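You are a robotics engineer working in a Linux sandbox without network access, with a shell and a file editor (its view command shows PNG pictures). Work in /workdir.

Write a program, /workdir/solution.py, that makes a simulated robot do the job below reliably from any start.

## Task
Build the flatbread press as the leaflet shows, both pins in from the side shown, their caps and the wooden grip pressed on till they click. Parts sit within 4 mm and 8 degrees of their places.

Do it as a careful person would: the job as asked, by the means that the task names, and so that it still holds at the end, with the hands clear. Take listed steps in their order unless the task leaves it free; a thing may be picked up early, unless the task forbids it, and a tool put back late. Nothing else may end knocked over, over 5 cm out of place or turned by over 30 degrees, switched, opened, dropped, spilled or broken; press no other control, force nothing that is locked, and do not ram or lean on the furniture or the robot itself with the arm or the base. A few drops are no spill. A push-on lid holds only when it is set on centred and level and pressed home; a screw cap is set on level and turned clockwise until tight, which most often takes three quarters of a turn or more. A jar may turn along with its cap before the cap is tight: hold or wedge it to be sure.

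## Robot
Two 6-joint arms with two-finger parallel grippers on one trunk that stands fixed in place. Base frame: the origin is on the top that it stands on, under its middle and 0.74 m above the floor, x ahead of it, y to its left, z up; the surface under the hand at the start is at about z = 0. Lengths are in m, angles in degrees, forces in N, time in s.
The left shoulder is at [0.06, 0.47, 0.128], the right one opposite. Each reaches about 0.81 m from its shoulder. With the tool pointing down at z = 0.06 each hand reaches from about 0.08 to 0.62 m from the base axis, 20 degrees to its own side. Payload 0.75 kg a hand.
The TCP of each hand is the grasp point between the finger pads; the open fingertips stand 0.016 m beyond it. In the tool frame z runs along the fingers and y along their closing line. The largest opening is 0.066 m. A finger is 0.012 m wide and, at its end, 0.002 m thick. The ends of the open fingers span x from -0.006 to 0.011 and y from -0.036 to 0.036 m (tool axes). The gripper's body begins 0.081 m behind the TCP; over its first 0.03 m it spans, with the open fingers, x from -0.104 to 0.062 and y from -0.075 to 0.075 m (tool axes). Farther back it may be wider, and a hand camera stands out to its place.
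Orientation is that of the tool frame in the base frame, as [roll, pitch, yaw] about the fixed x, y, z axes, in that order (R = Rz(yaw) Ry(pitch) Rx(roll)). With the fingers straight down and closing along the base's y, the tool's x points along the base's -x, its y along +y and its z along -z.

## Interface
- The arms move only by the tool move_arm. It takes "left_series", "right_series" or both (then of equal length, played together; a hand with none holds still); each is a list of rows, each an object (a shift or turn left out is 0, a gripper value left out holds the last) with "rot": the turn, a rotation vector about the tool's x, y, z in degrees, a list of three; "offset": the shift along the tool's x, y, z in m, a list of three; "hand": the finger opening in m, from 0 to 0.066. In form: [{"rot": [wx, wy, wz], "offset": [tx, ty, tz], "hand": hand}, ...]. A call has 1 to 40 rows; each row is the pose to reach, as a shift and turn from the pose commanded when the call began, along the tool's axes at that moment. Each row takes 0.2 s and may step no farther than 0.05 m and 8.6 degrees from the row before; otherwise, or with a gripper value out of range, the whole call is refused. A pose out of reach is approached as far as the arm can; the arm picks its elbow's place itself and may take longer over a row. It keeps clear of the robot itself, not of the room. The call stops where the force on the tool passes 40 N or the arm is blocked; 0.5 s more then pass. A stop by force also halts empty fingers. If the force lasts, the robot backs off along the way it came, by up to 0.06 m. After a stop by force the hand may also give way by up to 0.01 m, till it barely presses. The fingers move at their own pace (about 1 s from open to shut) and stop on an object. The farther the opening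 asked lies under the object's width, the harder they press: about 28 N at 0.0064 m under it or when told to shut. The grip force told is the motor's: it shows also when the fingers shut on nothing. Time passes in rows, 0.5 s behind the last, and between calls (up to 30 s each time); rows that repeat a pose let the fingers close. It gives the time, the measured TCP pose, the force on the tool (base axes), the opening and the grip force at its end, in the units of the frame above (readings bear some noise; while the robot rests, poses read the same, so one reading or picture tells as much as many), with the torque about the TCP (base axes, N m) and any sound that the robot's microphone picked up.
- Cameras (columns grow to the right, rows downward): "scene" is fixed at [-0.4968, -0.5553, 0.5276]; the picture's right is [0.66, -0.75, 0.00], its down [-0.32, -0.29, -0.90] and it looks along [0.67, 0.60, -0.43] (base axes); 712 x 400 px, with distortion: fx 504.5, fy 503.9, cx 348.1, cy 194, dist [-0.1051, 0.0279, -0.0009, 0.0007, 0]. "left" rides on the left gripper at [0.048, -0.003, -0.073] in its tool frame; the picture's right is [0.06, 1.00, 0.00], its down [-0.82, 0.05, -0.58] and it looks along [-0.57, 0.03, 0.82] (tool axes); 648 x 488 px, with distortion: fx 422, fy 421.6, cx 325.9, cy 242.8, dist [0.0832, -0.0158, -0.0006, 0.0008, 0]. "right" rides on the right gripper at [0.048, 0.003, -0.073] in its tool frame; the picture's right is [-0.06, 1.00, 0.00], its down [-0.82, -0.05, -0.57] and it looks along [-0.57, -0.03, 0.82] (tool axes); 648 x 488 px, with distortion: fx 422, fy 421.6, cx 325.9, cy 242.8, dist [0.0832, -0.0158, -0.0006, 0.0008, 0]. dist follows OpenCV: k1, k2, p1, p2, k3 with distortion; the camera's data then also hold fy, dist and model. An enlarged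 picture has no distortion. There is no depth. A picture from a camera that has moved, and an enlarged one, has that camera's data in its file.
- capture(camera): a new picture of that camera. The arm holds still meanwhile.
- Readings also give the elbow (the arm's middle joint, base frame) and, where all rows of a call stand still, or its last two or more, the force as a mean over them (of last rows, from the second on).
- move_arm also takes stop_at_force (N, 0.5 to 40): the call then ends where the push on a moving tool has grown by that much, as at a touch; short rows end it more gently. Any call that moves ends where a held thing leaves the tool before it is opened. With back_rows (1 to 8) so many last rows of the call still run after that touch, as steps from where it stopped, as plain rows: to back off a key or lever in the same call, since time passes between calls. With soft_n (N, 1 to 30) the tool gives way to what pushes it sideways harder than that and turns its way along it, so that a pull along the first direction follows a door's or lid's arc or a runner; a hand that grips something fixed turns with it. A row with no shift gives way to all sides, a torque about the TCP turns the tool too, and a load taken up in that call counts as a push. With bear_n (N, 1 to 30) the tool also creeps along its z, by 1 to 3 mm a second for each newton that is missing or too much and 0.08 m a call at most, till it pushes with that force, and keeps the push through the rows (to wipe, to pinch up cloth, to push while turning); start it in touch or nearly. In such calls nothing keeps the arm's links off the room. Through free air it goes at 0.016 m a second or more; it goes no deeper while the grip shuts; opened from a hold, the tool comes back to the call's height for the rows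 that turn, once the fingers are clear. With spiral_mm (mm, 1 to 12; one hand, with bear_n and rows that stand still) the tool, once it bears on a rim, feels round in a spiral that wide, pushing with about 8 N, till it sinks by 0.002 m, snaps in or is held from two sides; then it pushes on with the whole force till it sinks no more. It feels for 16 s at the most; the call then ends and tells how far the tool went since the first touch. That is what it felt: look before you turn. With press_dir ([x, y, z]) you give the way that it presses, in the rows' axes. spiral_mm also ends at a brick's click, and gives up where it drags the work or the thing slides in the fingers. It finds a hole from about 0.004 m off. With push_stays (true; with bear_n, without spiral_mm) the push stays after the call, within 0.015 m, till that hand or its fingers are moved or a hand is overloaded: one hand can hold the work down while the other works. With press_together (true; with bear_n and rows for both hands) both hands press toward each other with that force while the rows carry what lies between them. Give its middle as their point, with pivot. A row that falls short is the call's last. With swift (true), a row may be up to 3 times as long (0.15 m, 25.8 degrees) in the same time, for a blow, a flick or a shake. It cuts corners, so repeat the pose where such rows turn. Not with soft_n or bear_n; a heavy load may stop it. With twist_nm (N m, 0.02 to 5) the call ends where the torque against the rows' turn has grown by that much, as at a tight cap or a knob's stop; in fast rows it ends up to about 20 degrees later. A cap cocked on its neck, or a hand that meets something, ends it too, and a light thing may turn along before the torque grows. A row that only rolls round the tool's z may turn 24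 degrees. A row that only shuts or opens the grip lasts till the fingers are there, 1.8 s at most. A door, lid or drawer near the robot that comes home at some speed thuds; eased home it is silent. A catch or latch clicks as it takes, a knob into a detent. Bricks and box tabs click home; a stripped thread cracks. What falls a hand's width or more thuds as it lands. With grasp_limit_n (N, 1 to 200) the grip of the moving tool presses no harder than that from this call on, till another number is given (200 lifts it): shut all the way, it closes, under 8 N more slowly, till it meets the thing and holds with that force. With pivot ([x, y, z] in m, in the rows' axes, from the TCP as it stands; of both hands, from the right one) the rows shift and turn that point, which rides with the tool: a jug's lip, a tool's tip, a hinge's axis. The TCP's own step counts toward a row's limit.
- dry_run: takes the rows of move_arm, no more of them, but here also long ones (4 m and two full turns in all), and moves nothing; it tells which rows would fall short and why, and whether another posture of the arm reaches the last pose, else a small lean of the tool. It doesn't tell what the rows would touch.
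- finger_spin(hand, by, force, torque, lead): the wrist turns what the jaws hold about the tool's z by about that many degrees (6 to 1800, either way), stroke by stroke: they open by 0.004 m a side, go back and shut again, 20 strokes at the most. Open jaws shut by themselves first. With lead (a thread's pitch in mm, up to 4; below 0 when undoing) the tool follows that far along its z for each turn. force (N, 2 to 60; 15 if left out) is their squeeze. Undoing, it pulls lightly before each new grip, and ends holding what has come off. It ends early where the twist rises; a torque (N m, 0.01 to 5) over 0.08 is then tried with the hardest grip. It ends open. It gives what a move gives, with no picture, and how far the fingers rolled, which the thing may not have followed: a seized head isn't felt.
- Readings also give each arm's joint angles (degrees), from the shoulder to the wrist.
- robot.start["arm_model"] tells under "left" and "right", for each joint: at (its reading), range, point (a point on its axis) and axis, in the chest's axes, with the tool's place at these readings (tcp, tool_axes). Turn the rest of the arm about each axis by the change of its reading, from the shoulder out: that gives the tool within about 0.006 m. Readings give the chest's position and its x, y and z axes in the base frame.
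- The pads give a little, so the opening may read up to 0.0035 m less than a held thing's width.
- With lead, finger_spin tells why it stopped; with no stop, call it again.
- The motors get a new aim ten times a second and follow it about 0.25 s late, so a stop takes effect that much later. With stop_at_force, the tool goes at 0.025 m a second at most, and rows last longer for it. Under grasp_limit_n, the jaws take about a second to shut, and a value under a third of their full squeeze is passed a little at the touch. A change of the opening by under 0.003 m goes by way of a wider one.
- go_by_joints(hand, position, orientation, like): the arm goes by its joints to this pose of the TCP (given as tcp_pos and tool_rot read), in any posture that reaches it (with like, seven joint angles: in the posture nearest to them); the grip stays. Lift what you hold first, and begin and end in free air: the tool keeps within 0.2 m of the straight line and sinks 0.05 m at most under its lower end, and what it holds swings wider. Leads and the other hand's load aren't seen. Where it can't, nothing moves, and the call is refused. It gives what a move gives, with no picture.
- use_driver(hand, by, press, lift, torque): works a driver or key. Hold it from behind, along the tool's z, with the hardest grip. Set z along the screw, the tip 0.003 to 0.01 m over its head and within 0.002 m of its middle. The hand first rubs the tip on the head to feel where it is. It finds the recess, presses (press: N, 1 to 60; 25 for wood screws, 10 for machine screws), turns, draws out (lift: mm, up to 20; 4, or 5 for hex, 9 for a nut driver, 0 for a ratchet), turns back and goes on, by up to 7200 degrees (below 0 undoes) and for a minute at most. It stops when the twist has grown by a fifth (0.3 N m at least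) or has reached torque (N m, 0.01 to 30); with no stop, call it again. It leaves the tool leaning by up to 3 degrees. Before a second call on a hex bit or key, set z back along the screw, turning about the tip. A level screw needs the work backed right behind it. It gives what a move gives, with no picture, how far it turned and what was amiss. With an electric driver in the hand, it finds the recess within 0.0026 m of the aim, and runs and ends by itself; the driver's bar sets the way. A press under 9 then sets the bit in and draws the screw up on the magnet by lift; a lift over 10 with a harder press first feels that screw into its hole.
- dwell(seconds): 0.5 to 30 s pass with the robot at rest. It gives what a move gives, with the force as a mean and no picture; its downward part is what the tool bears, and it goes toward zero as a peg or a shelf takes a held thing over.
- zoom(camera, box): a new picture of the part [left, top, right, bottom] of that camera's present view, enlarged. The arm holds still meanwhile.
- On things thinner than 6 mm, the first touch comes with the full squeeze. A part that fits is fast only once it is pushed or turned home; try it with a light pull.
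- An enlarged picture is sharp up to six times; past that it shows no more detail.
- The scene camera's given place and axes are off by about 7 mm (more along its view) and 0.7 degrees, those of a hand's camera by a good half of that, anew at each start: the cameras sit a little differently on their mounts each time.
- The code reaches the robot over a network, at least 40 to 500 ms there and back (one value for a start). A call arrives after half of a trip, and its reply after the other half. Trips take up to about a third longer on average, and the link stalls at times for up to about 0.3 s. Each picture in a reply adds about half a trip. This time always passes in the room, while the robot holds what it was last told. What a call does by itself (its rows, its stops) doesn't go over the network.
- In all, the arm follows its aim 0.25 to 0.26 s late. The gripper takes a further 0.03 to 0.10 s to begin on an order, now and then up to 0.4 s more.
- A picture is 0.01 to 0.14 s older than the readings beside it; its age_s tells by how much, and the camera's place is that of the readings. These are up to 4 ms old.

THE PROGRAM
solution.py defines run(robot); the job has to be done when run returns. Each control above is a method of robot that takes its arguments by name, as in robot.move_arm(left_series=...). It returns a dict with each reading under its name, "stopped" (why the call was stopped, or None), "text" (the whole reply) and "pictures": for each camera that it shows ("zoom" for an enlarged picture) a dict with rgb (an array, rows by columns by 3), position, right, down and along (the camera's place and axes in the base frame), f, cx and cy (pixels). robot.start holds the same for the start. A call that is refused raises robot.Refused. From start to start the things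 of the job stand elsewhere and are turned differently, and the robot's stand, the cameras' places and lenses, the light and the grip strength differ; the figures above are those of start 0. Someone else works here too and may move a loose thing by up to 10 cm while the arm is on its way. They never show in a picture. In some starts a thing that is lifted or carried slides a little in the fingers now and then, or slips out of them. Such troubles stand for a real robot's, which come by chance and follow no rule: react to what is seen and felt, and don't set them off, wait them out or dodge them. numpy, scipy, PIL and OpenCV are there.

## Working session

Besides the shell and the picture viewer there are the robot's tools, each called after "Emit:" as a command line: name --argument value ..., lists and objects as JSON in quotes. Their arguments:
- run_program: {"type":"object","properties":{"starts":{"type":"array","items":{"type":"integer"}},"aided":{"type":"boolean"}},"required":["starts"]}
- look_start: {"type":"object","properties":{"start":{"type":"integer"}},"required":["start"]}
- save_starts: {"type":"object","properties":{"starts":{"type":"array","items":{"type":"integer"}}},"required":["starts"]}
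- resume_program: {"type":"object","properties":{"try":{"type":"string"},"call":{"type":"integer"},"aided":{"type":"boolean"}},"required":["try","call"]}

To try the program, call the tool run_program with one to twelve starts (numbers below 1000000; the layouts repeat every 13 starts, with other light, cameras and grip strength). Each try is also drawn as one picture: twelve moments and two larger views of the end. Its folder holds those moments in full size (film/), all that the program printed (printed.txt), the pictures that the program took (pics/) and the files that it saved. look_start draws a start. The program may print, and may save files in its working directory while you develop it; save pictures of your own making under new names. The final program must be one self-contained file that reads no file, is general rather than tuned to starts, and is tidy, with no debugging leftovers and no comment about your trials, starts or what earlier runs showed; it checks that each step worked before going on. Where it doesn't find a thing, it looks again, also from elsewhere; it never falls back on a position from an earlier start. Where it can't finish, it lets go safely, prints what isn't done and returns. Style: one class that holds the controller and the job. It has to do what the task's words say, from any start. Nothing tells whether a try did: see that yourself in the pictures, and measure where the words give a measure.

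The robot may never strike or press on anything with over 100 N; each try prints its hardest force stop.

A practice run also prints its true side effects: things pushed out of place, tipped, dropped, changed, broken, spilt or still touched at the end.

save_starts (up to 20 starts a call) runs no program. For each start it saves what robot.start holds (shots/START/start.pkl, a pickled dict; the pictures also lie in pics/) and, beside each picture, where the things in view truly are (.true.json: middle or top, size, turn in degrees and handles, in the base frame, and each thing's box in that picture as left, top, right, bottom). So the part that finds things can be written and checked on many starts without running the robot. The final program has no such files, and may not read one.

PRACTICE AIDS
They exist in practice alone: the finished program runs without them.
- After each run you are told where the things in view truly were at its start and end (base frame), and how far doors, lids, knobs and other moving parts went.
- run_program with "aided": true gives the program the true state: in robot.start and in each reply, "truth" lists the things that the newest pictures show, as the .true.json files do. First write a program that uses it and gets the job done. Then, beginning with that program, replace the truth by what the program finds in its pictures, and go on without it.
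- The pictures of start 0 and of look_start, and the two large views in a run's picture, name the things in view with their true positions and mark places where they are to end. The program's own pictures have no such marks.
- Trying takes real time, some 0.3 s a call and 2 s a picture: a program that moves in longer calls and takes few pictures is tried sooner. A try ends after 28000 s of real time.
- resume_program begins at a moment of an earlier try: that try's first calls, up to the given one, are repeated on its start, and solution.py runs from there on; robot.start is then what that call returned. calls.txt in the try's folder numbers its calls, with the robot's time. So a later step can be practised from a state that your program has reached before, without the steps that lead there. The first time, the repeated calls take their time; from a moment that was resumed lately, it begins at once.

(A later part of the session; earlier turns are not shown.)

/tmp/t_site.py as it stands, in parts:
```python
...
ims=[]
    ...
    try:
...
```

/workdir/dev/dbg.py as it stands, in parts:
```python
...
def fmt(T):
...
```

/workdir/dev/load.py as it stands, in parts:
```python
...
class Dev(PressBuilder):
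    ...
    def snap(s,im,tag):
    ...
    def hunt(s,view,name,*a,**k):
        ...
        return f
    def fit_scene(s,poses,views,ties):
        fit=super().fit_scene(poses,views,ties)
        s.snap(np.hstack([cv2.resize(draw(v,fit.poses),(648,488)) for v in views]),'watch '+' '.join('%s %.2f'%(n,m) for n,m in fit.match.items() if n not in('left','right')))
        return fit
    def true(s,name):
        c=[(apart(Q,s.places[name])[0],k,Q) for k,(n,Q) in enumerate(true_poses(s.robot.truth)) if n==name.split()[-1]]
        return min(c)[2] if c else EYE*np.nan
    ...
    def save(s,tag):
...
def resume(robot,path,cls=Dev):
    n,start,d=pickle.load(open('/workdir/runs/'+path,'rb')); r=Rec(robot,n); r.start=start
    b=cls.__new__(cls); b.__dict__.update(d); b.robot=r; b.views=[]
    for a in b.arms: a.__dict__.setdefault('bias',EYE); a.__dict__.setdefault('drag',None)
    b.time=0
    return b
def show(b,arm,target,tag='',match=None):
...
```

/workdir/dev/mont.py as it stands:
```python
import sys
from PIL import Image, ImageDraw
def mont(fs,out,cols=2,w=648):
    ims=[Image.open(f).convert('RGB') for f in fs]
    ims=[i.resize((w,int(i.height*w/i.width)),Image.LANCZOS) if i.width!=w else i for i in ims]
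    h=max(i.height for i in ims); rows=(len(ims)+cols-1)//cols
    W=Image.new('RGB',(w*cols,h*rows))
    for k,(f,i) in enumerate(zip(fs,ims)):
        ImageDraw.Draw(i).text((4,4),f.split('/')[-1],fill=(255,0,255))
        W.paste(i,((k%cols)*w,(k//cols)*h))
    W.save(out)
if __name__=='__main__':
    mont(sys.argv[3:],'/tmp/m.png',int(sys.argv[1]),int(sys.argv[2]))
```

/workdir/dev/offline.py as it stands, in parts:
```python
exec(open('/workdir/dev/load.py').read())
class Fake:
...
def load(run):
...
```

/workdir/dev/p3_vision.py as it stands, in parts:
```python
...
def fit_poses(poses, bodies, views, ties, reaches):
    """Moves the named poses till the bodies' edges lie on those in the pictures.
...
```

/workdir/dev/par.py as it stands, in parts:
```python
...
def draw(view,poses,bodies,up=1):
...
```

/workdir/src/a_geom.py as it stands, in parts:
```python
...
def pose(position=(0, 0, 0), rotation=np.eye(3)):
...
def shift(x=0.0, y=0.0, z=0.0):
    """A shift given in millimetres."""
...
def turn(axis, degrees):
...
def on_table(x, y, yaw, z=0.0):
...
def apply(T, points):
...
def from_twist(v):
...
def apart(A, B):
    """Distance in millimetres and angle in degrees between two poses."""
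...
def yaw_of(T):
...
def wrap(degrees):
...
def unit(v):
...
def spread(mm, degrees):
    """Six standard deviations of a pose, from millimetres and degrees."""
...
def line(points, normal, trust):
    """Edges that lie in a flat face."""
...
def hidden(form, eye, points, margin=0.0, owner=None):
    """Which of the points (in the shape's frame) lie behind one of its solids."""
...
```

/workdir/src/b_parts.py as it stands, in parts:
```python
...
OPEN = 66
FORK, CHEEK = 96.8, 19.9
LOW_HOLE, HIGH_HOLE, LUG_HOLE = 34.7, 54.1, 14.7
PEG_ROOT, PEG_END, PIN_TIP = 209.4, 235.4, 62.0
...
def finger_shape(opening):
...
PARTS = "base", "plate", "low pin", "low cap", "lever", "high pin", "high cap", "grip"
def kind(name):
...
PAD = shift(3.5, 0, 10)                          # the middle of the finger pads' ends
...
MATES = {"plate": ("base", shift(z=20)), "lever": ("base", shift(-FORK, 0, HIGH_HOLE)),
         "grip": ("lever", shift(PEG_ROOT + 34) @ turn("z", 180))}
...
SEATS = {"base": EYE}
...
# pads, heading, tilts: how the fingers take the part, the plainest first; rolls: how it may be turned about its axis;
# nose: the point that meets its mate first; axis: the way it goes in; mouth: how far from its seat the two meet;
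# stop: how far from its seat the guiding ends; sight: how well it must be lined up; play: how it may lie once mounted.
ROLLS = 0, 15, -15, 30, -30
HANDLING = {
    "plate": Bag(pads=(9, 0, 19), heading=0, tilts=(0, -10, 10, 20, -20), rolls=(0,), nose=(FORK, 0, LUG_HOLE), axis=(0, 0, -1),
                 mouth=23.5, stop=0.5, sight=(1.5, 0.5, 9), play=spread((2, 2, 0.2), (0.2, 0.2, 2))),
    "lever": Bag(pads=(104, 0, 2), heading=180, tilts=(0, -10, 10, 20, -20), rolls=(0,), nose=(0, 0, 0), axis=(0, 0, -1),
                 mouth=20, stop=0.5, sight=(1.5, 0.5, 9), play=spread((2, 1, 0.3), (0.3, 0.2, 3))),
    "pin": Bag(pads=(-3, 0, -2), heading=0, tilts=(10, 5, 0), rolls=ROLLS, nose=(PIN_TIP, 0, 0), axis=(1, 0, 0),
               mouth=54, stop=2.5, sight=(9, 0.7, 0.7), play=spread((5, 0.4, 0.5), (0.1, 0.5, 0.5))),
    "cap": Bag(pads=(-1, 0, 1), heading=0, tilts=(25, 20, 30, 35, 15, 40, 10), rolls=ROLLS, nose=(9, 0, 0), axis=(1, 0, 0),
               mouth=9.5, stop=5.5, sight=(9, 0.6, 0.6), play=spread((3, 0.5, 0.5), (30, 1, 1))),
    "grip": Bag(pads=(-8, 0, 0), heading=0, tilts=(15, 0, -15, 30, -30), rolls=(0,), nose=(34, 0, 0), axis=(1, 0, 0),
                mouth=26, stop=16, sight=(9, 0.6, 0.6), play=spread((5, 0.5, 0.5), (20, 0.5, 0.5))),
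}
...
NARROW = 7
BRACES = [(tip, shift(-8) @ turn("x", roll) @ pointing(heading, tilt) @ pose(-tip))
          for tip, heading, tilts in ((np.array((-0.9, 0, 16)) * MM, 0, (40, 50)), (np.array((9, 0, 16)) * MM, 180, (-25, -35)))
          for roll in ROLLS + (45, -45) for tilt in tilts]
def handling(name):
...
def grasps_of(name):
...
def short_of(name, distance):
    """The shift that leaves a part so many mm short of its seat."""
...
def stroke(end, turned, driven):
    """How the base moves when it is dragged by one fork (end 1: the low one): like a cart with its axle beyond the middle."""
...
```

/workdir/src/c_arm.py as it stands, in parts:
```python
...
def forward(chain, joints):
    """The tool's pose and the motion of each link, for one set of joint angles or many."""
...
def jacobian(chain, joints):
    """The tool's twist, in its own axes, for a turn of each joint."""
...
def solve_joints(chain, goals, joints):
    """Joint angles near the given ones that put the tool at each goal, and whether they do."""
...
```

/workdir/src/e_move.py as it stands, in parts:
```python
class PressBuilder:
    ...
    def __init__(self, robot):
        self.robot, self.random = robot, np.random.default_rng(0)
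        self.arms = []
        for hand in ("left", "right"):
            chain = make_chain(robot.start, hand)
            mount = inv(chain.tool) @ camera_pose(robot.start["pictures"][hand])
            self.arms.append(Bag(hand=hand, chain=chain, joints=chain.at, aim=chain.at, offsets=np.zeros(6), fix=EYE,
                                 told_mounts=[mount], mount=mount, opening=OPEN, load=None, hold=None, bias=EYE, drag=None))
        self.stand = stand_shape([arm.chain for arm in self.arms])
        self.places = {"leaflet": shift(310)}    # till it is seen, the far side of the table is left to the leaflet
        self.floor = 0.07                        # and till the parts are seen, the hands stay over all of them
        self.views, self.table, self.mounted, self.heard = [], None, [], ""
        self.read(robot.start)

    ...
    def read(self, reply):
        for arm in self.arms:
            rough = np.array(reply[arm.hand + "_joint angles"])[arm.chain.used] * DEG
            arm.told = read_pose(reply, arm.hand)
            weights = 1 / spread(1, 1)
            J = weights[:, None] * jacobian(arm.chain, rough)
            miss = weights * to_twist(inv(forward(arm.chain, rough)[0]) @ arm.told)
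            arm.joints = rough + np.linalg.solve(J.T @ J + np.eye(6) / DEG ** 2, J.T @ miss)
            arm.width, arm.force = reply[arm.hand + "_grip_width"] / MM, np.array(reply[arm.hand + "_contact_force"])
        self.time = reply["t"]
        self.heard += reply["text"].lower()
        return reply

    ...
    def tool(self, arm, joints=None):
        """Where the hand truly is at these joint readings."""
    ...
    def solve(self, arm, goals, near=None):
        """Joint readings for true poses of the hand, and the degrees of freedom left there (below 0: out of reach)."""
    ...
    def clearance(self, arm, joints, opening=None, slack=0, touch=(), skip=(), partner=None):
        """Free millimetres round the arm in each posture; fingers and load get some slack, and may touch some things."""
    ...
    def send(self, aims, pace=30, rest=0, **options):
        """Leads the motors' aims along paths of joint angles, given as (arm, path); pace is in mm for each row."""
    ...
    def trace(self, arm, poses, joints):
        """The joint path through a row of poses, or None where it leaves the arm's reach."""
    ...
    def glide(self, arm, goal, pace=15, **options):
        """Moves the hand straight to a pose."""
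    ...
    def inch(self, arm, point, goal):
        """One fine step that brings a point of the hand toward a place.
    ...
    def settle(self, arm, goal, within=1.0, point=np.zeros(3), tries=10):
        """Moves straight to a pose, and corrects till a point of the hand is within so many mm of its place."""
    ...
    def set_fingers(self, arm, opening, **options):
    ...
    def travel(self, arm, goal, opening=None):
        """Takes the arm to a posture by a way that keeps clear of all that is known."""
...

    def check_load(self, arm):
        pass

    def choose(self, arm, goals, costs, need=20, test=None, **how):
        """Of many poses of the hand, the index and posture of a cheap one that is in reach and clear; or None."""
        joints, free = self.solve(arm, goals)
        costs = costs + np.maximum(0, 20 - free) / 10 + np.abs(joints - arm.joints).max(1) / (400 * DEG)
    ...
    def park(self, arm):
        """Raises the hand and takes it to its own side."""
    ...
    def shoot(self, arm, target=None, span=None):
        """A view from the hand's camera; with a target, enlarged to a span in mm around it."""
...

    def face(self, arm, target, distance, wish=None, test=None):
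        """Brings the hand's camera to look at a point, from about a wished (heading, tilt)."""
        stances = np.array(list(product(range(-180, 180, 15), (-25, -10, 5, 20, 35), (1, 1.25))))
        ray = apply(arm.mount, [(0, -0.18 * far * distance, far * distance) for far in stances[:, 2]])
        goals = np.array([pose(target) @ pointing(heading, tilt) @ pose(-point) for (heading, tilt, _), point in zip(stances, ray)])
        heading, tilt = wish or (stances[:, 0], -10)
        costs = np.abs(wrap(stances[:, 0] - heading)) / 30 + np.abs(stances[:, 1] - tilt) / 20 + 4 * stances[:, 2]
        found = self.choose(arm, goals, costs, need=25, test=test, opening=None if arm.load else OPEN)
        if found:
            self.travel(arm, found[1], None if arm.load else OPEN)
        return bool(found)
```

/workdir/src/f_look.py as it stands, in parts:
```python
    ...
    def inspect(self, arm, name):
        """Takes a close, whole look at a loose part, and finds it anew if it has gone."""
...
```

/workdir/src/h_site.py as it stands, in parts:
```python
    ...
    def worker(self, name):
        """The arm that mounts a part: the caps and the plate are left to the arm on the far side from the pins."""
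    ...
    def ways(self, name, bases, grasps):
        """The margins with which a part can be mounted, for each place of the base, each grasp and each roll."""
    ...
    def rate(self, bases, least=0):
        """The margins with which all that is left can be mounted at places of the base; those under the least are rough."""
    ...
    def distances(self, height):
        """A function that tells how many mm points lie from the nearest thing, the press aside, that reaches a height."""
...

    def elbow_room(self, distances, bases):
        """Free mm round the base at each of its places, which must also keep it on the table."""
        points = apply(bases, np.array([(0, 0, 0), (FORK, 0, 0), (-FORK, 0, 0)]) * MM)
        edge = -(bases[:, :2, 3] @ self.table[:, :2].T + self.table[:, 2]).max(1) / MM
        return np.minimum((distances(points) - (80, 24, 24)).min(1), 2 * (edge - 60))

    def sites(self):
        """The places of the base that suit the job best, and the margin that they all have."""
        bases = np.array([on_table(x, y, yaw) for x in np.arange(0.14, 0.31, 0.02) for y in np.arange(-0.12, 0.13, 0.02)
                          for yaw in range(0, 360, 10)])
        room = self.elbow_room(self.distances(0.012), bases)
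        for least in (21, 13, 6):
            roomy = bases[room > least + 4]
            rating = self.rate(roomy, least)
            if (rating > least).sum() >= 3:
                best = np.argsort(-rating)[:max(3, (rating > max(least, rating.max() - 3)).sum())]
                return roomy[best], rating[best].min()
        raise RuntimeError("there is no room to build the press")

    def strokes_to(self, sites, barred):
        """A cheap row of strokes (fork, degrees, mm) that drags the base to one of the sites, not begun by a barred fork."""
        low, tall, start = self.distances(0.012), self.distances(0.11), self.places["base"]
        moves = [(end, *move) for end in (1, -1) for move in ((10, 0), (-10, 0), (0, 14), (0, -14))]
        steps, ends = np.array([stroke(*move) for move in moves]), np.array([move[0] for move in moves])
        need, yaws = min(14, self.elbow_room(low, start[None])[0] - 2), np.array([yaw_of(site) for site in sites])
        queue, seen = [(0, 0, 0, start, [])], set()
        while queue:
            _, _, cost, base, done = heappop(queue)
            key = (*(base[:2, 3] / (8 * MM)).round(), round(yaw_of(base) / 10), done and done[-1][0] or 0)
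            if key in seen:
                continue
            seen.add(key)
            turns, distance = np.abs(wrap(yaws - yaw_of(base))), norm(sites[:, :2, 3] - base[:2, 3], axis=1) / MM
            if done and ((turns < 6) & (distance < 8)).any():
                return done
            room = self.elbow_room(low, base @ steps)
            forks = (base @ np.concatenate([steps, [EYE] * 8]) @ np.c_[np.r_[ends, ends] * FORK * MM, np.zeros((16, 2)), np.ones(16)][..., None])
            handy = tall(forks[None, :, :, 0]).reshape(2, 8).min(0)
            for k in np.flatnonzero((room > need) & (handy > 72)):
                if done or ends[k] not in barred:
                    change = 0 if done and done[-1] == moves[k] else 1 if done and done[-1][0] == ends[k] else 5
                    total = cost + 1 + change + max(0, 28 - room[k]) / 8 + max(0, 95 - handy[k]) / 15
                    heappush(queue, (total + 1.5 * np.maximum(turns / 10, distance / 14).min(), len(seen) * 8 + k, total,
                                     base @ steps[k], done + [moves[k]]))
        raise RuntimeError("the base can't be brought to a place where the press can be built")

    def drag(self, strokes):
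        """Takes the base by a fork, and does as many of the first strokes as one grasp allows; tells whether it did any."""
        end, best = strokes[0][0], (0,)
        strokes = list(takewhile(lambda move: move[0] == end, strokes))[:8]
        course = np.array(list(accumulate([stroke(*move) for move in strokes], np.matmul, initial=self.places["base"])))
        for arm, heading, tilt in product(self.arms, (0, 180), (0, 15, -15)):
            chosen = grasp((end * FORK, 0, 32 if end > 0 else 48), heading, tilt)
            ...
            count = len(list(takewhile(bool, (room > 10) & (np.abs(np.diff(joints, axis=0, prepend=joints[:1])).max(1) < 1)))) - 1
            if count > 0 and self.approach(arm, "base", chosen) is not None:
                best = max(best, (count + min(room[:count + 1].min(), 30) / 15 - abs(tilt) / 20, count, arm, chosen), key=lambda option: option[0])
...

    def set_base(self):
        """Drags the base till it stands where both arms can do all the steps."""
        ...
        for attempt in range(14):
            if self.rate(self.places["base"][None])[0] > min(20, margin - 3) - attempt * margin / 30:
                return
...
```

```bash
cd /workdir; python3 - <<'EOF'
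s=open('src/h_site.py').read()
a=s.index("    def sites(self):"); z=s.index("    def strokes_to(")
s=s[:a]+'''    def sites(self):
        """The nearest places of the base that suit the job even if they are missed a little, and their margin."""
        bases = np.array([on_table(x, y, yaw) for x in np.arange(0.14, 0.31, 0.02) for y in np.arange(-0.12, 0.13, 0.02)
                          for yaw in range(0, 360, 10)])
        bases = bases[np.argsort(np.sum(apart(self.places["base"], bases), 0))]
        room = self.elbow_room(self.distances(0.012), bases)
        misses = np.array([shift(x, y) @ turn("z", yaw) for x, y, yaw in ((6, 6, 4), (6, -6, -4), (-6, 6, -4), (-6, -6, 4))])
        for least in (22, 15, 8):
            roomy, found = bases[room > least + 4], []
            for batch in np.array_split(roomy, len(roomy) // 80 + 1):
                good = batch[self.rate(batch, least) > least][:8]
                shaken = self.rate((good[:, None] @ misses).reshape(-1, 4, 4), least - 4)
                found += list(good[shaken.reshape(-1, 4).min(1) > least - 4])
                if len(found) > 7:
                    break
            if len(found) > 1:
                return np.array(found), least
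        raise RuntimeError("there is no room to build the press")

'''+s[z:]
s=s.replace("> min(20, margin - 3) - attempt * margin / 30","> margin * (0.85 - attempt / 30)")
open('src/h_site.py','w').write(s)
EOF
(python3 /tmp/t_site.py 0 1 2 3 4 5 6 > /tmp/o0 2>&1) & python3 /tmp/t_site.py 7 8 9 10 11 12 > /tmp/o1 2>&1; wait; cat /tmp/o0 /tmp/o1; python3 dev/mont.py 4 420 /tmp/plan??.png
```

```text
0 19s 0s 11 margin 22 from [223.0 34.0 0.0 | 0.0 0.0 -131.0] to [257.7 45.3 0.0 | 0.0 0.0 -111.0] 23 [(1, 0, -28), (1, 20, 0)]
1 8s 0s 8 margin 22 from [238.0 30.0 0.0 | 0.0 0.0 63.0] to [244.4 42.5 0.0 | 0.0 0.0 63.0] 26 [(1, 0, 14)]
2 44s 0s 9 margin 22 from [194.0 -5.0 0.0 | 0.0 0.0 177.0] to [275.0 14.4 0.0 | 0.0 0.0 -163.0] 26 [(-1, 0, -70), (-1, 20, 0), (-1, 0, -14)]
3 22s 0s 10 margin 22 from [191.0 -23.0 0.0 | 0.0 0.0 -6.0] to [205.1 -14.9 0.0 | 0.0 0.0 4.0] 25 [(1, 0, 14), (1, 10, 0)]
4 40s 0s 9 margin 22 from [178.0 72.0 0.0 | 0.0 0.0 78.0] to [203.6 102.1 0.0 | 0.0 0.0 -82.0] 26 [(1, -50, 0), (-1, -80, 0), (1, -30, 0)]
5 32s 0s 8 margin 22 from [168.0 75.0 0.0 | 0.0 0.0 -179.0] to [204.8 93.6 0.0 | 0.0 0.0 -79.0] 23 [(-1, 10, 0), (-1, 0, -28), (-1, 50, 0), (1, 30, 0), (1, 0, 28), (1, 10, 0)]
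6 19s 0s 9 margin 22 from [230.0 91.0 0.0 | 0.0 0.0 -119.0] to [246.8 96.5 0.0 | 0.0 0.0 -129.0] 25 [(-1, -10, 0), (-1, 0, -14)]
7 31s 0s 9 margin 22 from [177.0 82.0 0.0 | 0.0 0.0 105.0] to [242.9 85.1 0.0 | 0.0 0.0 -105.0] 19 [(-1, 90, 0), (1, 50, 0), (1, 0, 28), (1, 10, 0)]
8 47s 0s 11 margin 22 from [200.0 -6.0 0.0 | 0.0 0.0 -160.0] to [259.7 0.8 0.0 | 0.0 0.0 -140.0] 26 [(1, 0, -42), (1, 20, 0), (1, 0, -14)]
9 34s 0s 8 margin 22 from [230.0 102.0 0.0 | 0.0 0.0 56.0] to [196.9 37.2 0.0 | 0.0 0.0 -14.0] 20 [(1, -50, 0), (1, 0, -56), (1, -20, 0)]
10 40s 0s 8 margin 22 from [197.0 -38.0 0.0 | 0.0 0.0 -175.0] to [257.0 -5.1 0.0 | 0.0 0.0 -145.0] 26 [(-1, 0, -70), (-1, 30, 0)]
11 17s 0s 8 margin 22 from [191.0 37.0 0.0 | 0.0 0.0 90.0] to [181.4 64.2 0.0 | 0.0 0.0 100.0] 26 [(1, 0, 28), (1, 10, 0)]
12 21s 0s 12 margin 22 from [150.0 -6.0 0.0 | 0.0 0.0 85.0] to [155.8 -21.2 0.0 | 0.0 0.0 75.0] 22 [(1, -10, 0), (1, 0, -14)]
```

View /tmp/m.png

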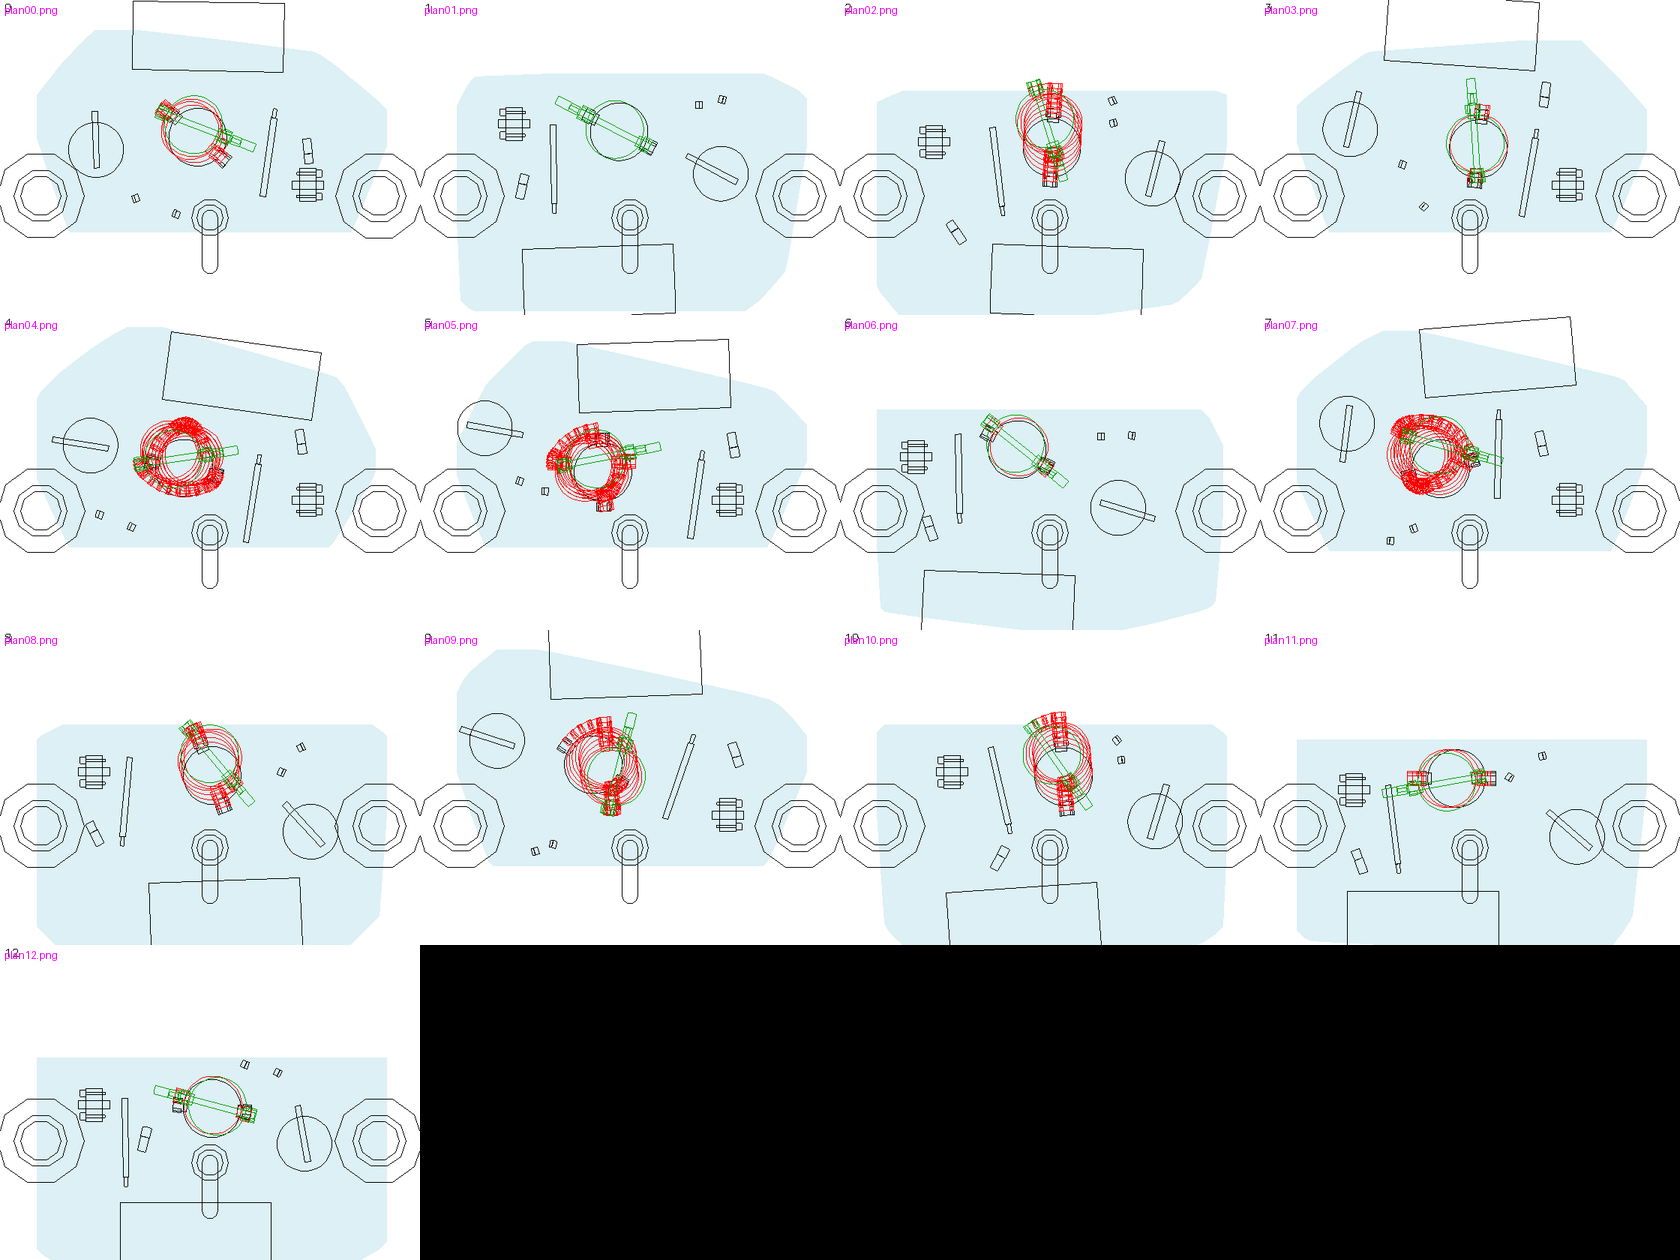

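```bash
cd /workdir; python3 - <<'EOF'
s=open('src/h_site.py').read()
s=s.replace('''        edge = -(bases[:, :2, 3] @ self.table[:, :2].T + self.table[:, 2]).max(1) / MM
        return np.minimum((distances(points) - (80, 24, 24)).min(1), 2 * (edge - 60))
''','''        edge = -(points[..., :2] @ self.table[:, :2].T + self.table[:, 2]).max(-1) / MM
        return np.minimum(distances(points) - (80, 24, 24), edge - (60, overhang, overhang)).min(1)
''').replace("def elbow_room(self, distances, bases):","def elbow_room(self, distances, bases, overhang=-60):")
s=s.replace("room = self.elbow_room(self.distances(0.012), bases)","room = self.elbow_room(self.distances(0.012), bases, 5)")
s=s.replace("self.approach(arm, \"base\", chosen) is not None","self.access(arm, \"base\", [chosen])[0] > 8")
s=s.replace('''            if self.rate(self.places["base"][None])[0] > margin * (0.85 - attempt / 30):''','''            base = self.places["base"][None]
            if min(self.rate(base)[0], self.elbow_room(self.distances(0.012), base, 0)[0]) > margin * (0.85 - attempt / 30):''')
open('src/h_site.py','w').write(s)
s=open('src/b_parts.py').read()
s=s.replace('''# nose: the point that meets its mate first; axis: the way it goes in; mouth: how far from its seat the two meet;
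# stop: how far from its seat the guiding ends; sight: how well it must be lined up; play: how it may lie once mounted.''','''# nose: the point that meets its mate first; tail: the point steered after that; axis: the way it goes in;
# mouth, stop: how far from its seat the two meet, and the guiding ends; sight: how well it must be lined up;
# play: how it may lie once it is mounted.''')
s=s.replace("nose=(FORK, 0, LUG_HOLE), axis=(0, 0, -1),\n                 mouth","nose=(FORK, 0, LUG_HOLE), tail=(FORK, 0, LUG_HOLE),\n                 axis=(0, 0, -1), mouth")
s=s.replace("nose=(0, 0, 0), axis=(0, 0, -1),\n                 mouth","nose=(0, 0, 0), tail=(0, 0, 0),\n                 axis=(0, 0, -1), mouth")
s=s.replace("nose=(PIN_TIP, 0, 0), axis=(1, 0, 0),\n               mouth","nose=(PIN_TIP, 0, 0), tail=(0, 0, 0),\n               axis=(1, 0, 0), mouth")
s=s.replace("nose=(9, 0, 0), axis=(1, 0, 0),\n               mouth","nose=(9, 0, 0), tail=(5, 0, 0),\n               axis=(1, 0, 0), mouth")
s=s.replace("nose=(34, 0, 0), axis=(1, 0, 0),\n                mouth","nose=(34, 0, 0), tail=(0, 0, 0),\n                axis=(1, 0, 0), mouth")
s=s.replace("stop=0.5, sight","stop=2.5, sight")
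open('src/b_parts.py','w').write(s)
s=open('src/e_move.py').read()
s=s.replace('''        """Brings the hand's camera to look at a point, from about a wished (heading, tilt)."""''','''        """Brings the hand's camera to look at a point, from about a wished (heading or headings, tilt)."""''')
s=s.replace('''    def face(self, arm, target, distance, wish=None, test=None):''','''    def face(self, arm, target, distance, wish, test=None):''')
s=s.replace('''        heading, tilt = wish or (stances[:, 0], -10)
        costs = np.abs(wrap(stances[:, 0] - heading)) / 30 + np.abs(stances[:, 1] - tilt) / 20 + 4 * stances[:, 2]''','''        costs = np.abs(wrap(stances[:, :1] - wish[0])).min(1) / 30 + np.abs(stances[:, 1] - wish[1]) / 20 + 4 * stances[:, 2]''')
s=s.replace('''    def check_load(self, arm):
        pass
''','''    def check_load(self, arm):
        if arm.load and arm.width < kind(arm.load).width - 7:
            name, arm.load = arm.load, None
            self.lost[name] = apply(self.tool(arm), PAD[:3, 3]) * (1, 1, 0)
            raise RuntimeError(f"the {name} slipped out of the fingers")
''')
s=s.replace('''self.views, self.table, self.mounted, self.heard = [], None, [], ""''','''self.views, self.table, self.mounted, self.lost, self.heard = [], None, [], {}, ""''')
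s=s.replace('''        self.heard += reply["text"].lower()''','''        self.heard += "".join(line for line in reply["text"].splitlines() if line.startswith("heard"))''')
open('src/e_move.py','w').write(s)
s=open('dev/load.py').read()
s=s.replace("    b.time=0\n","    b.time=0; b.__dict__.setdefault('lost',{})\n")
open('dev/load.py','w').write(s)
EOF
cat > src/g_hold.py <<'EOF'

    def watch(self, arm, focus, span, helper=None):
        """Fits the press and what the hands hold to close pictures of a point; all places then hold for this arm as it reads."""
        eyes = [arm] + ([helper] if helper else [])
        views = [self.shoot(eye, apply(inv(eye.bias), focus), span) for eye in eyes]
        base, press = self.places["base"], ["base"] + self.mounted
        poses = {name: self.places[name] for name in press}
        ties = [("base", None, on_table(*base[:2, 3], yaw_of(base)), spread((10, 10, 0.5), (0.3, 0.3, 4)))]
        ties += [(name, *MATES[name], handling(name).play) for name in self.mounted]
        bodies, needed = [(name, kind(name).form, None) for name in press], ["base"]
        for hand in self.arms:
            poses[hand.hand] = hand.bias @ self.tool(hand)
            ties.append((hand.hand, None, self.tool(hand), spread(3, 0.5)))
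            bodies.append((hand.hand, finger_shape(round(hand.width)), 1.5 * MM))
            if hand.load and hand in eyes:
                poses[hand.load] = poses[hand.hand] @ hand.hold
                ties.append((hand.load, hand.hand, hand.hold, spread((2, 0.7, 2), (1, 4, 1.5))))
                bodies.append((hand.load, kind(hand.load).form, None))
                needed.append(hand.load)
        for view in views:
            view.bodies = bodies
        fit = self.fit_scene(poses, views, ties, needed)
        frame = self.tool(arm) @ inv(fit.poses[arm.hand])
        for name in press:
            self.places[name] = frame @ fit.poses[name]
        for hand in eyes:
            hand.bias = frame @ fit.poses[hand.hand] @ inv(self.tool(hand))
            if hand.load:
                hand.hold = inv(fit.poses[hand.hand]) @ fit.poses[hand.load]
        return fit.match

    def fit_scene(self, poses, views, ties, needed):
        """Fits all poses; where a needed one matches badly, it tries again with that one set off at random."""
        fit = fit_poses(poses, views, ties, (5, 3, 2, 1.2, 0.7))
        for attempt in range(12):
            worst = min(needed, key=fit.match.get)
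            if fit.match[worst] > 0.76 - 0.015 * attempt:
                return fit
            start = dict(fit.poses if attempt % 2 else poses)
            if worst == "base":
                pivot = start["base"]
                moved = pivot @ from_twist(self.random.normal(0, spread((5, 5, 0), (0, 0, 3))) * (attempt > 0)) @ inv(pivot)
                start.update({name: moved @ start[name] for name in ["base"] + self.mounted})
            else:
                pivot = start[worst] @ shift(*handling(worst).pads)
                start[worst] = pivot @ from_twist(self.random.normal(0, spread((4, 0, 3), (0, 7, 0))) * (attempt > 0)) @ inv(pivot) @ start[worst]
            other = fit_poses(start, views, ties, (10, 7, 5, 3, 2, 1.2, 0.7))
            fit = max(fit, other, key=lambda option: sum(option.match[name] for name in needed))
        raise RuntimeError(f"the {worst} isn't seen where it should be")

    # ------------------------------------------------------------ holding

    def access(self, arm, name, grasps, place=None):
        """How freely the hand gets at a part with each grasp: in mm of room, or half degrees of the joints."""
        hands = (self.places[name] if place is None else place) @ np.array(grasps)
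        joints, free = self.solve(arm, np.concatenate([hands, hands @ shift(z=-40)]))
        skip = (name, "rest") if "pin" in name else (name,)
        room = self.clearance(arm, joints, min(kind(name).width + 18, OPEN), 6, ("table",), skip, [])
        return np.minimum(2 * free, room).reshape(2, -1).min(0)

    def take(self, arm, name, chosen):
        """Closes the fingers on a part that stands or lies still; tells whether it was there and is held."""
        part, back = kind(name), shift(z=-40)
        opening = min(part.width + 18, OPEN)
        self.travel(arm, self.solve(arm, self.places[name] @ chosen @ back)[0], OPEN)
        self.settle(arm, self.places[name] @ chosen @ back, 3)
        view = self.shoot(arm, apply(self.places[name] @ chosen, PAD[:3, 3]), min(part.size + 30, 130))
        find = self.hunt(view, name, self.places[name], (-6, -3, 0, 3, 6), 9, least=0.1)
        if not find or find.match < part.match:
            return False
        self.places[name] = find.place
        arm.opening = opening
        self.settle(arm, find.place @ chosen @ shift(z=-26), 1.5)
        self.settle(arm, find.place @ chosen, 0.8)
        hold = inv(self.tool(arm)) @ find.place
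        self.set_fingers(arm, 0)
        if abs(arm.width - part.width + 1) > 3.5:
            self.set_fingers(arm, opening)
            self.glide(arm, self.tool(arm) @ back)
            return False
        arm.load, arm.hold = name, shift(y=-apply(hold, apply(chosen, PAD[:3, 3]))[1] / MM) @ hold
        return True

    def relax(self, *arms):
        """Brings the aims back to where the joints are, so that the hands neither push nor creep."""
        self.send([(arm, arm.joints[None]) for arm in arms], 6, rest=1)

    def release(self, arm):
        """Opens the fingers, and draws the hand back."""
        self.places[arm.load] = self.tool(arm) @ arm.hold
        self.set_fingers(arm, arm.width + 14)
        arm.load = None
        self.glide(arm, self.tool(arm) @ shift(z=-40))

    def lean(self, arm, joints, push, point=PAD[:3, 3]):
        """How far the aim must lead the soft joints for a point of the hand to push with a force (N, base axes)."""
        force = self.tool(arm, joints)[:3, :3].T @ push
        return jacobian(arm.chain, joints).T @ np.r_[force, np.cross(point, force)] / STIFFNESS

    def haul(self, arm, end, turned, driven):
        """Turns or drives the base, which the hand holds by a fork."""
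        start = self.tool(arm) @ arm.hold
        start = on_table(*start[:2, 3], yaw_of(start))
        poses = np.array([start @ stroke(end, turned * s, driven * s) @ inv(arm.hold) for s in np.linspace(0, 1, 13)])
        path = self.trace(arm, poses[1:], arm.joints)
        if path is not None:
            pushes = unit(np.diff(apply(poses, PAD[None, :3, 3])[:, 0], axis=0)) * (4 if turned else 14)
            self.send([(arm, path + [self.lean(arm, joints, push) for joints, push in zip(path, pushes)])], 6, rest=2)
            self.relax(arm)
EOF
cat > src/i_steps.py <<'EOF'

    # ------------------------------------------------------------ mounting

    def seat(self, name, short=0):
        """Where a part belongs on its mate as that was last seen, or so many mm short of that."""
        return self.places[MATES[name][0]] @ MATES[name][1] @ short_of(name, short)

    def miss(self, name, place):
        """How far the nose of a part at this place is off its seat: in mm along the part's axes, and along its way in."""
        nose = np.array(handling(name).nose) * MM
        error = (apply(inv(self.seat(name)) @ place, nose) - nose) / MM
        return error, -error @ handling(name).axis

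    def pick(self, arm, name):
        """Takes a loose part with a grasp that also suits its seat, and lifts it."""
        grasps = grasps_of(name)
        seated = self.ways(name, self.places["base"][None], grasps)[0].max(1)
        for _ in range(5):
            self.inspect(arm, name)
            margins = np.minimum(self.access(arm, name, grasps), seated)
            best = np.argmax(np.minimum(margins, 22) - 2 * np.arange(len(grasps)))
            if margins[best] < 4:
                raise RuntimeError(f"the {name} lies where it can't be taken")
            if self.take(arm, name, grasps[best]):
                arm.origin = self.places.pop(name)
                self.rise(arm, 45, 10)
                self.check_load(arm)
                return
        raise RuntimeError(f"the {name} can't be picked up")

    def attend(self, helper, arm, roll):
        """Sets the idle hand's camera where it will see the other hand's load go in; gives that hand, or None."""
        name, how = arm.load, handling(arm.load)
        places = np.array([self.seat(name, short) @ roll for short in (0, how.mouth, how.mouth + 28)])
        postures = self.solve(arm, places @ inv(arm.hold))[0]
        limbs = [limb for joints in postures for limb in self.limbs(arm, joints, arm.width)]
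        focus = apply(places[1], np.array(how.nose) * MM)

        def sees(_, joints):
            eye = (self.tool(helper, joints) @ helper.mount)[:3, 3]
            screens = [(self.stand, EYE)] + [limb for limb in limbs if limb[0] is not kind(name).form]
            return (self.clearance(helper, joints, OPEN, partner=limbs)[0] > 22
                    and not any(hidden(form, apply(inv(T), eye), apply(inv(T), [focus]), 2 * MM)[0] for form, T in screens))

        headings = yaw_of(places[0]) + how.heading + np.array((90, 120, 140, -90, -120, -140))
        if any(self.face(helper, focus, distance, (headings, 12), sees) for distance in (0.17, 0.25)):
            self.watch(helper, focus, 150)
            return helper
        return None

    def look(self, arm, helper, span=85):
        """Looks where the load meets its mate, and tells how far it is off its seat."""
        name, how = arm.load, handling(arm.load)
        self.check_load(arm)
        self.watch(arm, apply(self.seat(name, min(how.mouth, 35)), np.array(how.nose) * MM), span, helper)
        return self.miss(name, self.tool(arm) @ arm.hold)

    def nudge(self, arm, short, point):
        """One fine step that brings a point of the load (mm) to where it is when the load is so far short of its seat."""
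        point = np.array(point) * MM
        self.inch(arm, apply(arm.hold, point), apply(self.seat(arm.load, short), point))
        return self.miss(arm.load, self.tool(arm) @ arm.hold)

    def centre(self, arm, helper, short, sight):
        """Corrects till the pictures show the nose within sight of its line, about so far short of its seat."""
        looked, (error, _) = True, self.look(arm, helper)
        for attempt in range(16):
            if (np.abs(error) * (1 - np.abs(handling(arm.load).axis)) < np.multiply(sight, 1 + attempt / 30)).all():
                if looked:
                    return True
                looked, (error, _) = True, self.look(arm, helper)
            else:
                looked, (error, _) = False, self.nudge(arm, short + 0.5 - attempt / 12, handling(arm.load).nose)
        return False

    def line_up(self, arm, helper, roll):
        """Turns the load true, well before its mate, and then brings its nose up to the mouth."""
        name, how = arm.load, handling(arm.load)
        for attempt in range(5):
            self.settle(arm, self.seat(name, how.mouth + 14) @ roll @ inv(arm.hold), 2, apply(arm.hold, np.array(how.nose) * MM))
            self.look(arm, helper, 125)
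            distance, angle = apart(self.seat(name, how.mouth + 14) @ roll @ shift(*how.nose), self.tool(arm) @ arm.hold @ shift(*how.nose))
            if distance < 4 and angle < 1.2 + 0.3 * attempt:
                break
        for short in (10, 7, 5, 3.5):
            self.nudge(arm, how.mouth + short, how.nose)
        return self.centre(arm, helper, how.mouth + 2.8, how.sight)

    def slide_in(self, arm, helper):
        """Leads the lined-up load in by small steps; tells whether it got to its stop."""
        how, stalls = handling(arm.load), 0
        seen = self.miss(arm.load, self.tool(arm) @ arm.hold)[1]
        self.nudge(arm, how.mouth - 2, how.nose)
        while True:
            short = self.look(arm, helper)[1]
            if short < how.stop + 1:
                return True
            stalls, seen = stalls + 1 if short > min(seen - 1.5, how.mouth - 0.7) else 0, short
            if stalls > 1:
                return False
            for _ in range(1 if stalls else 2):
                aim = max(short - 3.7, how.stop)
                short = self.nudge(arm, aim, how.nose if short > how.mouth - 1 else how.tail)[1]
                if short > aim + 1.2 or short < how.stop + 1:
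                    break

    def back_out(self, arm):
        """Draws the load back along its way in, till it is clear of its mate."""
        how = handling(arm.load)
        for short in np.arange(self.miss(arm.load, self.tool(arm) @ arm.hold)[1] + 4, how.mouth + 12, 5):
            self.nudge(arm, short, how.tail)

    def brace(self, arm, pin):
        """Sets the fingertips behind a pin's head; gives the point of the hand that bears on it."""
        def hand(k, gap_mm):
            return inv(arm.bias) @ self.seat(pin) @ shift(-self.miss(pin, self.places[pin])[1] - gap_mm) @ BRACES[k][1]

        joints, free = self.solve(arm, np.array([hand(k, gap_mm) for gap_mm in (0, 25) for k in range(len(BRACES))]))
        room = np.minimum(2 * free, self.clearance(arm, joints, NARROW, 12, (pin,))).reshape(2, -1).min(0)
        k = np.argmax(np.minimum(room, 22) - 0.3 * np.arange(len(BRACES)))
        if room[k] < 5:
            raise RuntimeError(f"the {pin} can't be backed")
        tip = BRACES[k][0]
        self.travel(arm, joints[len(BRACES) + k], NARROW)
        self.settle(arm, hand(k, 14), 2, tip)
        self.look(self.other(arm), arm, 110)
        for gap_mm in (10, 7, 4.5, 2.5, 1):
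            self.inch(arm, tip, apply(hand(k, gap_mm), tip))
        return tip

    def press(self, arm, backer, tip, forces):
        """Pushes the load home against the other hand, harder step by step; tells whether it was heard to snap on."""
        way = self.seat(arm.load)[:3, 0]
        pushers = [(arm, arm.hold[:3, 3], way)] + ([(backer, tip, -way)] if backer else [])
        lines = [apply(self.tool(hand), point) for hand, point, _ in pushers]
        self.heard = ""
        for rise in np.diff(forces, prepend=0):
            aims = []
            for (hand, point, push), line_ in zip(pushers, lines):
                drift = apply(self.tool(hand), point) - line_
                righted = solve_joints(hand.chain, pose(way * (way @ drift) - drift) @ forward(hand.chain, hand.aim)[0], hand.aim)[0]
                aims.append((hand, (righted + self.lean(hand, hand.joints, rise * push, point))[None]))
            if not self.send(aims, 2, rest=1) or any(sound in self.heard for sound in ("snap", "click")):
                break
        self.relax(*[hand for hand, _, _ in pushers])
        return any(sound in self.heard for sound in ("snap", "click"))

    def mount(self, name):
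        """Brings one part to its seat, and leaves it there."""
        arm, how = self.worker(name), handling(name)
        idle = self.other(arm)
        arm.bias = idle.bias = EYE
        if not arm.load:
            self.pick(arm, name)
        margins = self.ways(name, self.places["base"][None], [inv(arm.hold)])[0, 0]
        roll = turn("x", how.rolls[np.argmax(np.minimum(margins, 24) - np.abs(how.rolls) / 8)])
        helper = self.attend(idle, arm, roll)
        self.travel(arm, self.solve(arm, self.seat(name, how.mouth + 28) @ roll @ inv(arm.hold))[0])
        for _ in range(5):
            if self.line_up(arm, helper, roll) and self.slide_in(arm, helper):
                break
            self.back_out(arm)
        else:
            raise RuntimeError(f"the {name} doesn't go in")
        if name in ("plate", "lever"):
            self.centre(arm, helper, how.stop, (0.7, 1.2, 9))
            self.nudge(arm, 0, how.nose)
        elif "cap" in name:
            self.relax(arm)
            tip = self.brace(idle, MATES[name][0])
            snapped = self.press(arm, idle, tip, (3, 6, 8, 10, 12, 14, 16, 18))
            self.glide(idle, pose(self.seat(name)[:3, 0] * 0.02) @ self.tool(idle))
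            if not snapped:
                raise RuntimeError(f"the {name} doesn't snap on")
        elif name == "grip":
            return
        self.release(arm)
        self.mounted.append(name)
        self.watch(arm, apply(self.seat(name), np.array(how.nose) * MM), 110, helper)
        self.park(arm)
        self.park(idle)
EOF
python3 - <<'EOF'
s=open('/workdir/dev/load.py').read()
a=s.index("    def fit_scene("); z=s.index("    def true(s,name)")
s=s[:a]+'''    def fit_scene(s,poses,views,ties,needed):
        try: fit=super().fit_scene(poses,views,ties,needed)
        except RuntimeError:
            s.snap(np.hstack([cv2.resize(draw(v,poses),(648,488)) for v in views]),'lost'); raise
        s.last_match=' '.join('%s %.2f'%(n.replace('low ','l').replace('high ','h'),m) for n,m in fit.match.items() if m)
        s.snap(np.hstack([cv2.resize(draw(v,fit.poses),(648,488)) for v in views]),'watch '+s.last_match)
        return fit
    def log(s,*a): print('#%d'%s.robot.n,*a,flush=True)
    def look(s,arm,helper,span=85):
        e,short=super().look(arm,helper,span); a=Rotation.from_matrix((inv(s.seat(arm.load))@s.tool(arm)@arm.hold)[:3,:3]).as_euler('xyz',degrees=True)
        s.log('   look',e.round(1),a.round(1),s.last_match); return e,short
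    def drag(s,strokes):
        s.log('drag',fmt(s.places['base']),[(k[0],k[1]*n,k[2]*n) for k,n in ((k,len(list(g))) for k,g in groupby(strokes))]); r=super().drag(strokes); s.log(' ->',r,fmt(s.places['base'])); return r
    def take(s,arm,name,chosen):
        r=super().take(arm,name,chosen); s.log('take',arm.hand,name,r,'%.1f'%arm.width,fmt(arm.hold) if r else ''); return r
    def back_out(s,arm): s.log('BACK OUT',arm.load); super().back_out(arm)
    def press(s,arm,backer,tip,forces):
        r=super().press(arm,backer,tip,forces); s.log('press',r); return r
    def mount(s,name):
        s.log('== mount',name,'t=%.0f cpu=%.0f'%(s.robot.t,time.process_time())); super().mount(name); s.state()
    def state(s):
        s.log('state','base',fmt(s.places['base']),*['%s %s'%(n,fmt(inv(s.places['base']@SEATS[n]@shift(*handling(n).nose))@s.places[n]@shift(*handling(n).nose))) for n in s.mounted[-2:]])
'''+s[z:]
open('/workdir/dev/load.py','w').write(s)
EOF
cat > solution.py <<'EOF'
exec(open('/workdir/dev/load.py').read())
def run(robot):
    b=resume(robot,'010_start3/ck_survey.pkl')
    b.set_base(); b.save('site')
    for name in PARTS[1:]:
        b.mount(name); b.save(name.replace(' ','_'))
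EOF
python3 -c "exec(open('/workdir/dev/load.py').read())"
```

```text
(no output)
```

Emit:
resume_program --try "010_start3" --call 84 --aided true

```text
start 3: the program ran to its end; ended at 911 s after 540 calls; force stops 0; side effects: pr grip is still touched; picture: runs/029_start3/film.png
truly, at the start (base frame, m): press base middle [0.191, -0.023, 0.033], turned -96.0 degrees; press plate middle [0.26, 0.329, 0.013], turned -103.0 degrees; press lever middle [0.124, -0.165, 0.008], turned -100.0 degrees; hinge pin middle [0.058, -0.276, 0.016], turned 0.0 degrees; hinge pin middle [0.122, -0.276, 0.016], turned 0.0 degrees; wooden grip middle [0.341, -0.208, 0.012], turned -97.0 degrees; pin cap middle [0.03, 0.128, 0.01], turned -42.0 degrees; pin cap middle [0.147, 0.188, 0.01], turned -20.0 degrees
truly, at the end (base frame, m): press base middle [0.191, -0.023, 0.033], turned -95.0 degrees; press plate middle [0.207, -0.025, 0.033], turned -95.0 degrees; press lever middle [0.206, -0.027, 0.054], turned -97.0 degrees; hinge pin middle [0.287, -0.034, 0.033], turned -6.0 degrees; hinge pin middle [0.095, -0.016, 0.053], turned -4.0 degrees; wooden grip middle [0.353, -0.045, 0.055], turned -95.0 degrees; pin cap middle [0.291, -0.001, 0.033], turned -6.0 degrees; pin cap middle [0.098, 0.017, 0.053], turned -4.0 degrees; leaflet middle [0.512, 0.0, 0.133], turned -93.0 degrees
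ok [-7.5  1.8  4.8] [13.  -3.2  1.8] base 0.81 plate 0.68 lever 0.79 hpin 0.87
#507    look [-4.2  1.6  5.1] [13.9 -3.   0.9] base 0.71 plate 0.76 lever 0.79 hpin 0.87
#510    look [-7.9  0.4  2.1] [12.4 -3.2  0.7] base 0.86 plate 0.77 lever 0.91 hpin 0.94
#513    look [-5.2  0.6  2.1] [12.6 -2.7  1.1] base 0.86 plate 0.72 lever 0.91 hpin 0.94
#516    look [-3.   0.6  2.1] [12.7 -2.7  1. ] base 0.93 plate 0.73 lever 0.90 hpin 0.92
#522 state base [192.5 -24.4 -0.0 | -0.0 0.3 -5.9] lever [-0.5 0.6 -0.3 | 0.0 0.1 -1.1] high pin [-2.5 0.8 0.3 | -0.0 -0.6 1.3]
checkpoint high_pin call 522
#522 == mount high cap t=760 cpu=71
#531 take left high cap True 18.7 [3.1 0.0 11.3 | -179.4 -24.3 179.7]
#540    look [-27.8   2.4   0.1] [-0.3 -1.1 -2.4] base 0.97 plate 0.99 lever 0.92 hpin 0.92 hcap 0.93
#544    look [-23.2  -0.7  -0.1] [0.1 0.1 0.5] base 0.97 plate 1.00 lever 0.93 hpin 0.95 hcap 0.94
#550    look [-12.2  -0.8  -0.5] [ 0.1 -0.   1.1] base 0.98 plate 1.00 lever 1.00 hpin 0.96 hcap 0.96
#553    look [-13.3  -0.3  -0.6] [0.  0.3 1.3] base 0.97 plate 1.00 lever 1.00 hpin 0.99 hcap 0.95
#556    look [-8.   0.  -0.2] [ 0.2 -0.1  1.2] base 0.96 plate 0.74 lever 1.00 hpin 1.00 hcap 0.97
#559    look [-5.2  1.   0.9] [ 0.6 -0.4  1.9] base 0.98 plate 0.62 lever 1.00 hpin 0.98 hcap 0.97
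#567    look [-4.5 -0.   1. ] [0.5 0.5 3. ] base 0.99 plate 0.31 lever 1.00 hpin 0.98 hcap 0.90
   #575 heard: snap
#576 press True
#583 state base [192.1 -25.3 -0.5 | 0.1 -0.1 -5.9] high pin [-1.1 0.2 -0.5 | -0.0 -0.2 0.7] high cap [2.6 -0.6 -0.6 | 2.5 0.1 1.1]
checkpoint high_cap call 583
#583 == mount grip t=850 cpu=80
#596 take right grip True 22.9 [-4.3 -0.0 10.2 | 179.0 -0.6 -179.7]
#605    look [-41.8   1.2  -1.7] [0.5 0.1 0.4] base 0.90 plate 0.92 lpin 0.87 lcap 0.93 lever 0.88 grip 0.93
#611    look [-29.4   1.4  -0.4] [0.7 0.1 0.5] base 0.89 plate 0.96 lpin 0.85 lcap 0.95 lever 0.92 grip 0.95
#614    look [-29.6   0.6  -0.1] [0.6 0.2 0.6] base 0.90 plate 0.95 lpin 0.85 lcap 0.94 lever 0.90 grip 0.96
#617    look [-25.1   0.4   0.7] [ 1.2 -0.1  0.4] base 0.89 plate 0.91 lpin 0.88 lcap 0.97 lever 0.92 grip 0.95
#621    look [-19.5   0.3  -0.3] [1.  0.  0.4] base 0.90 plate 0.95 lpin 0.68 lcap 1.00 lever 0.85 grip 0.94
#624    look [-16.7   0.4   0.2] [1.2 0.2 0.8] base 0.89 plate 0.94 lpin 0.64 lcap 1.00 lever 0.82 grip 0.95
#624 state base [192.5 -25.0 1.0 | -0.0 0.2 -5.8] high pin [0.0 0.0 0.0 | -0.0 0.0 0.0] high cap [-0.0 -0.0 0.0 | -0.0 0.0 0.0]
checkpoint grip call 624
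```

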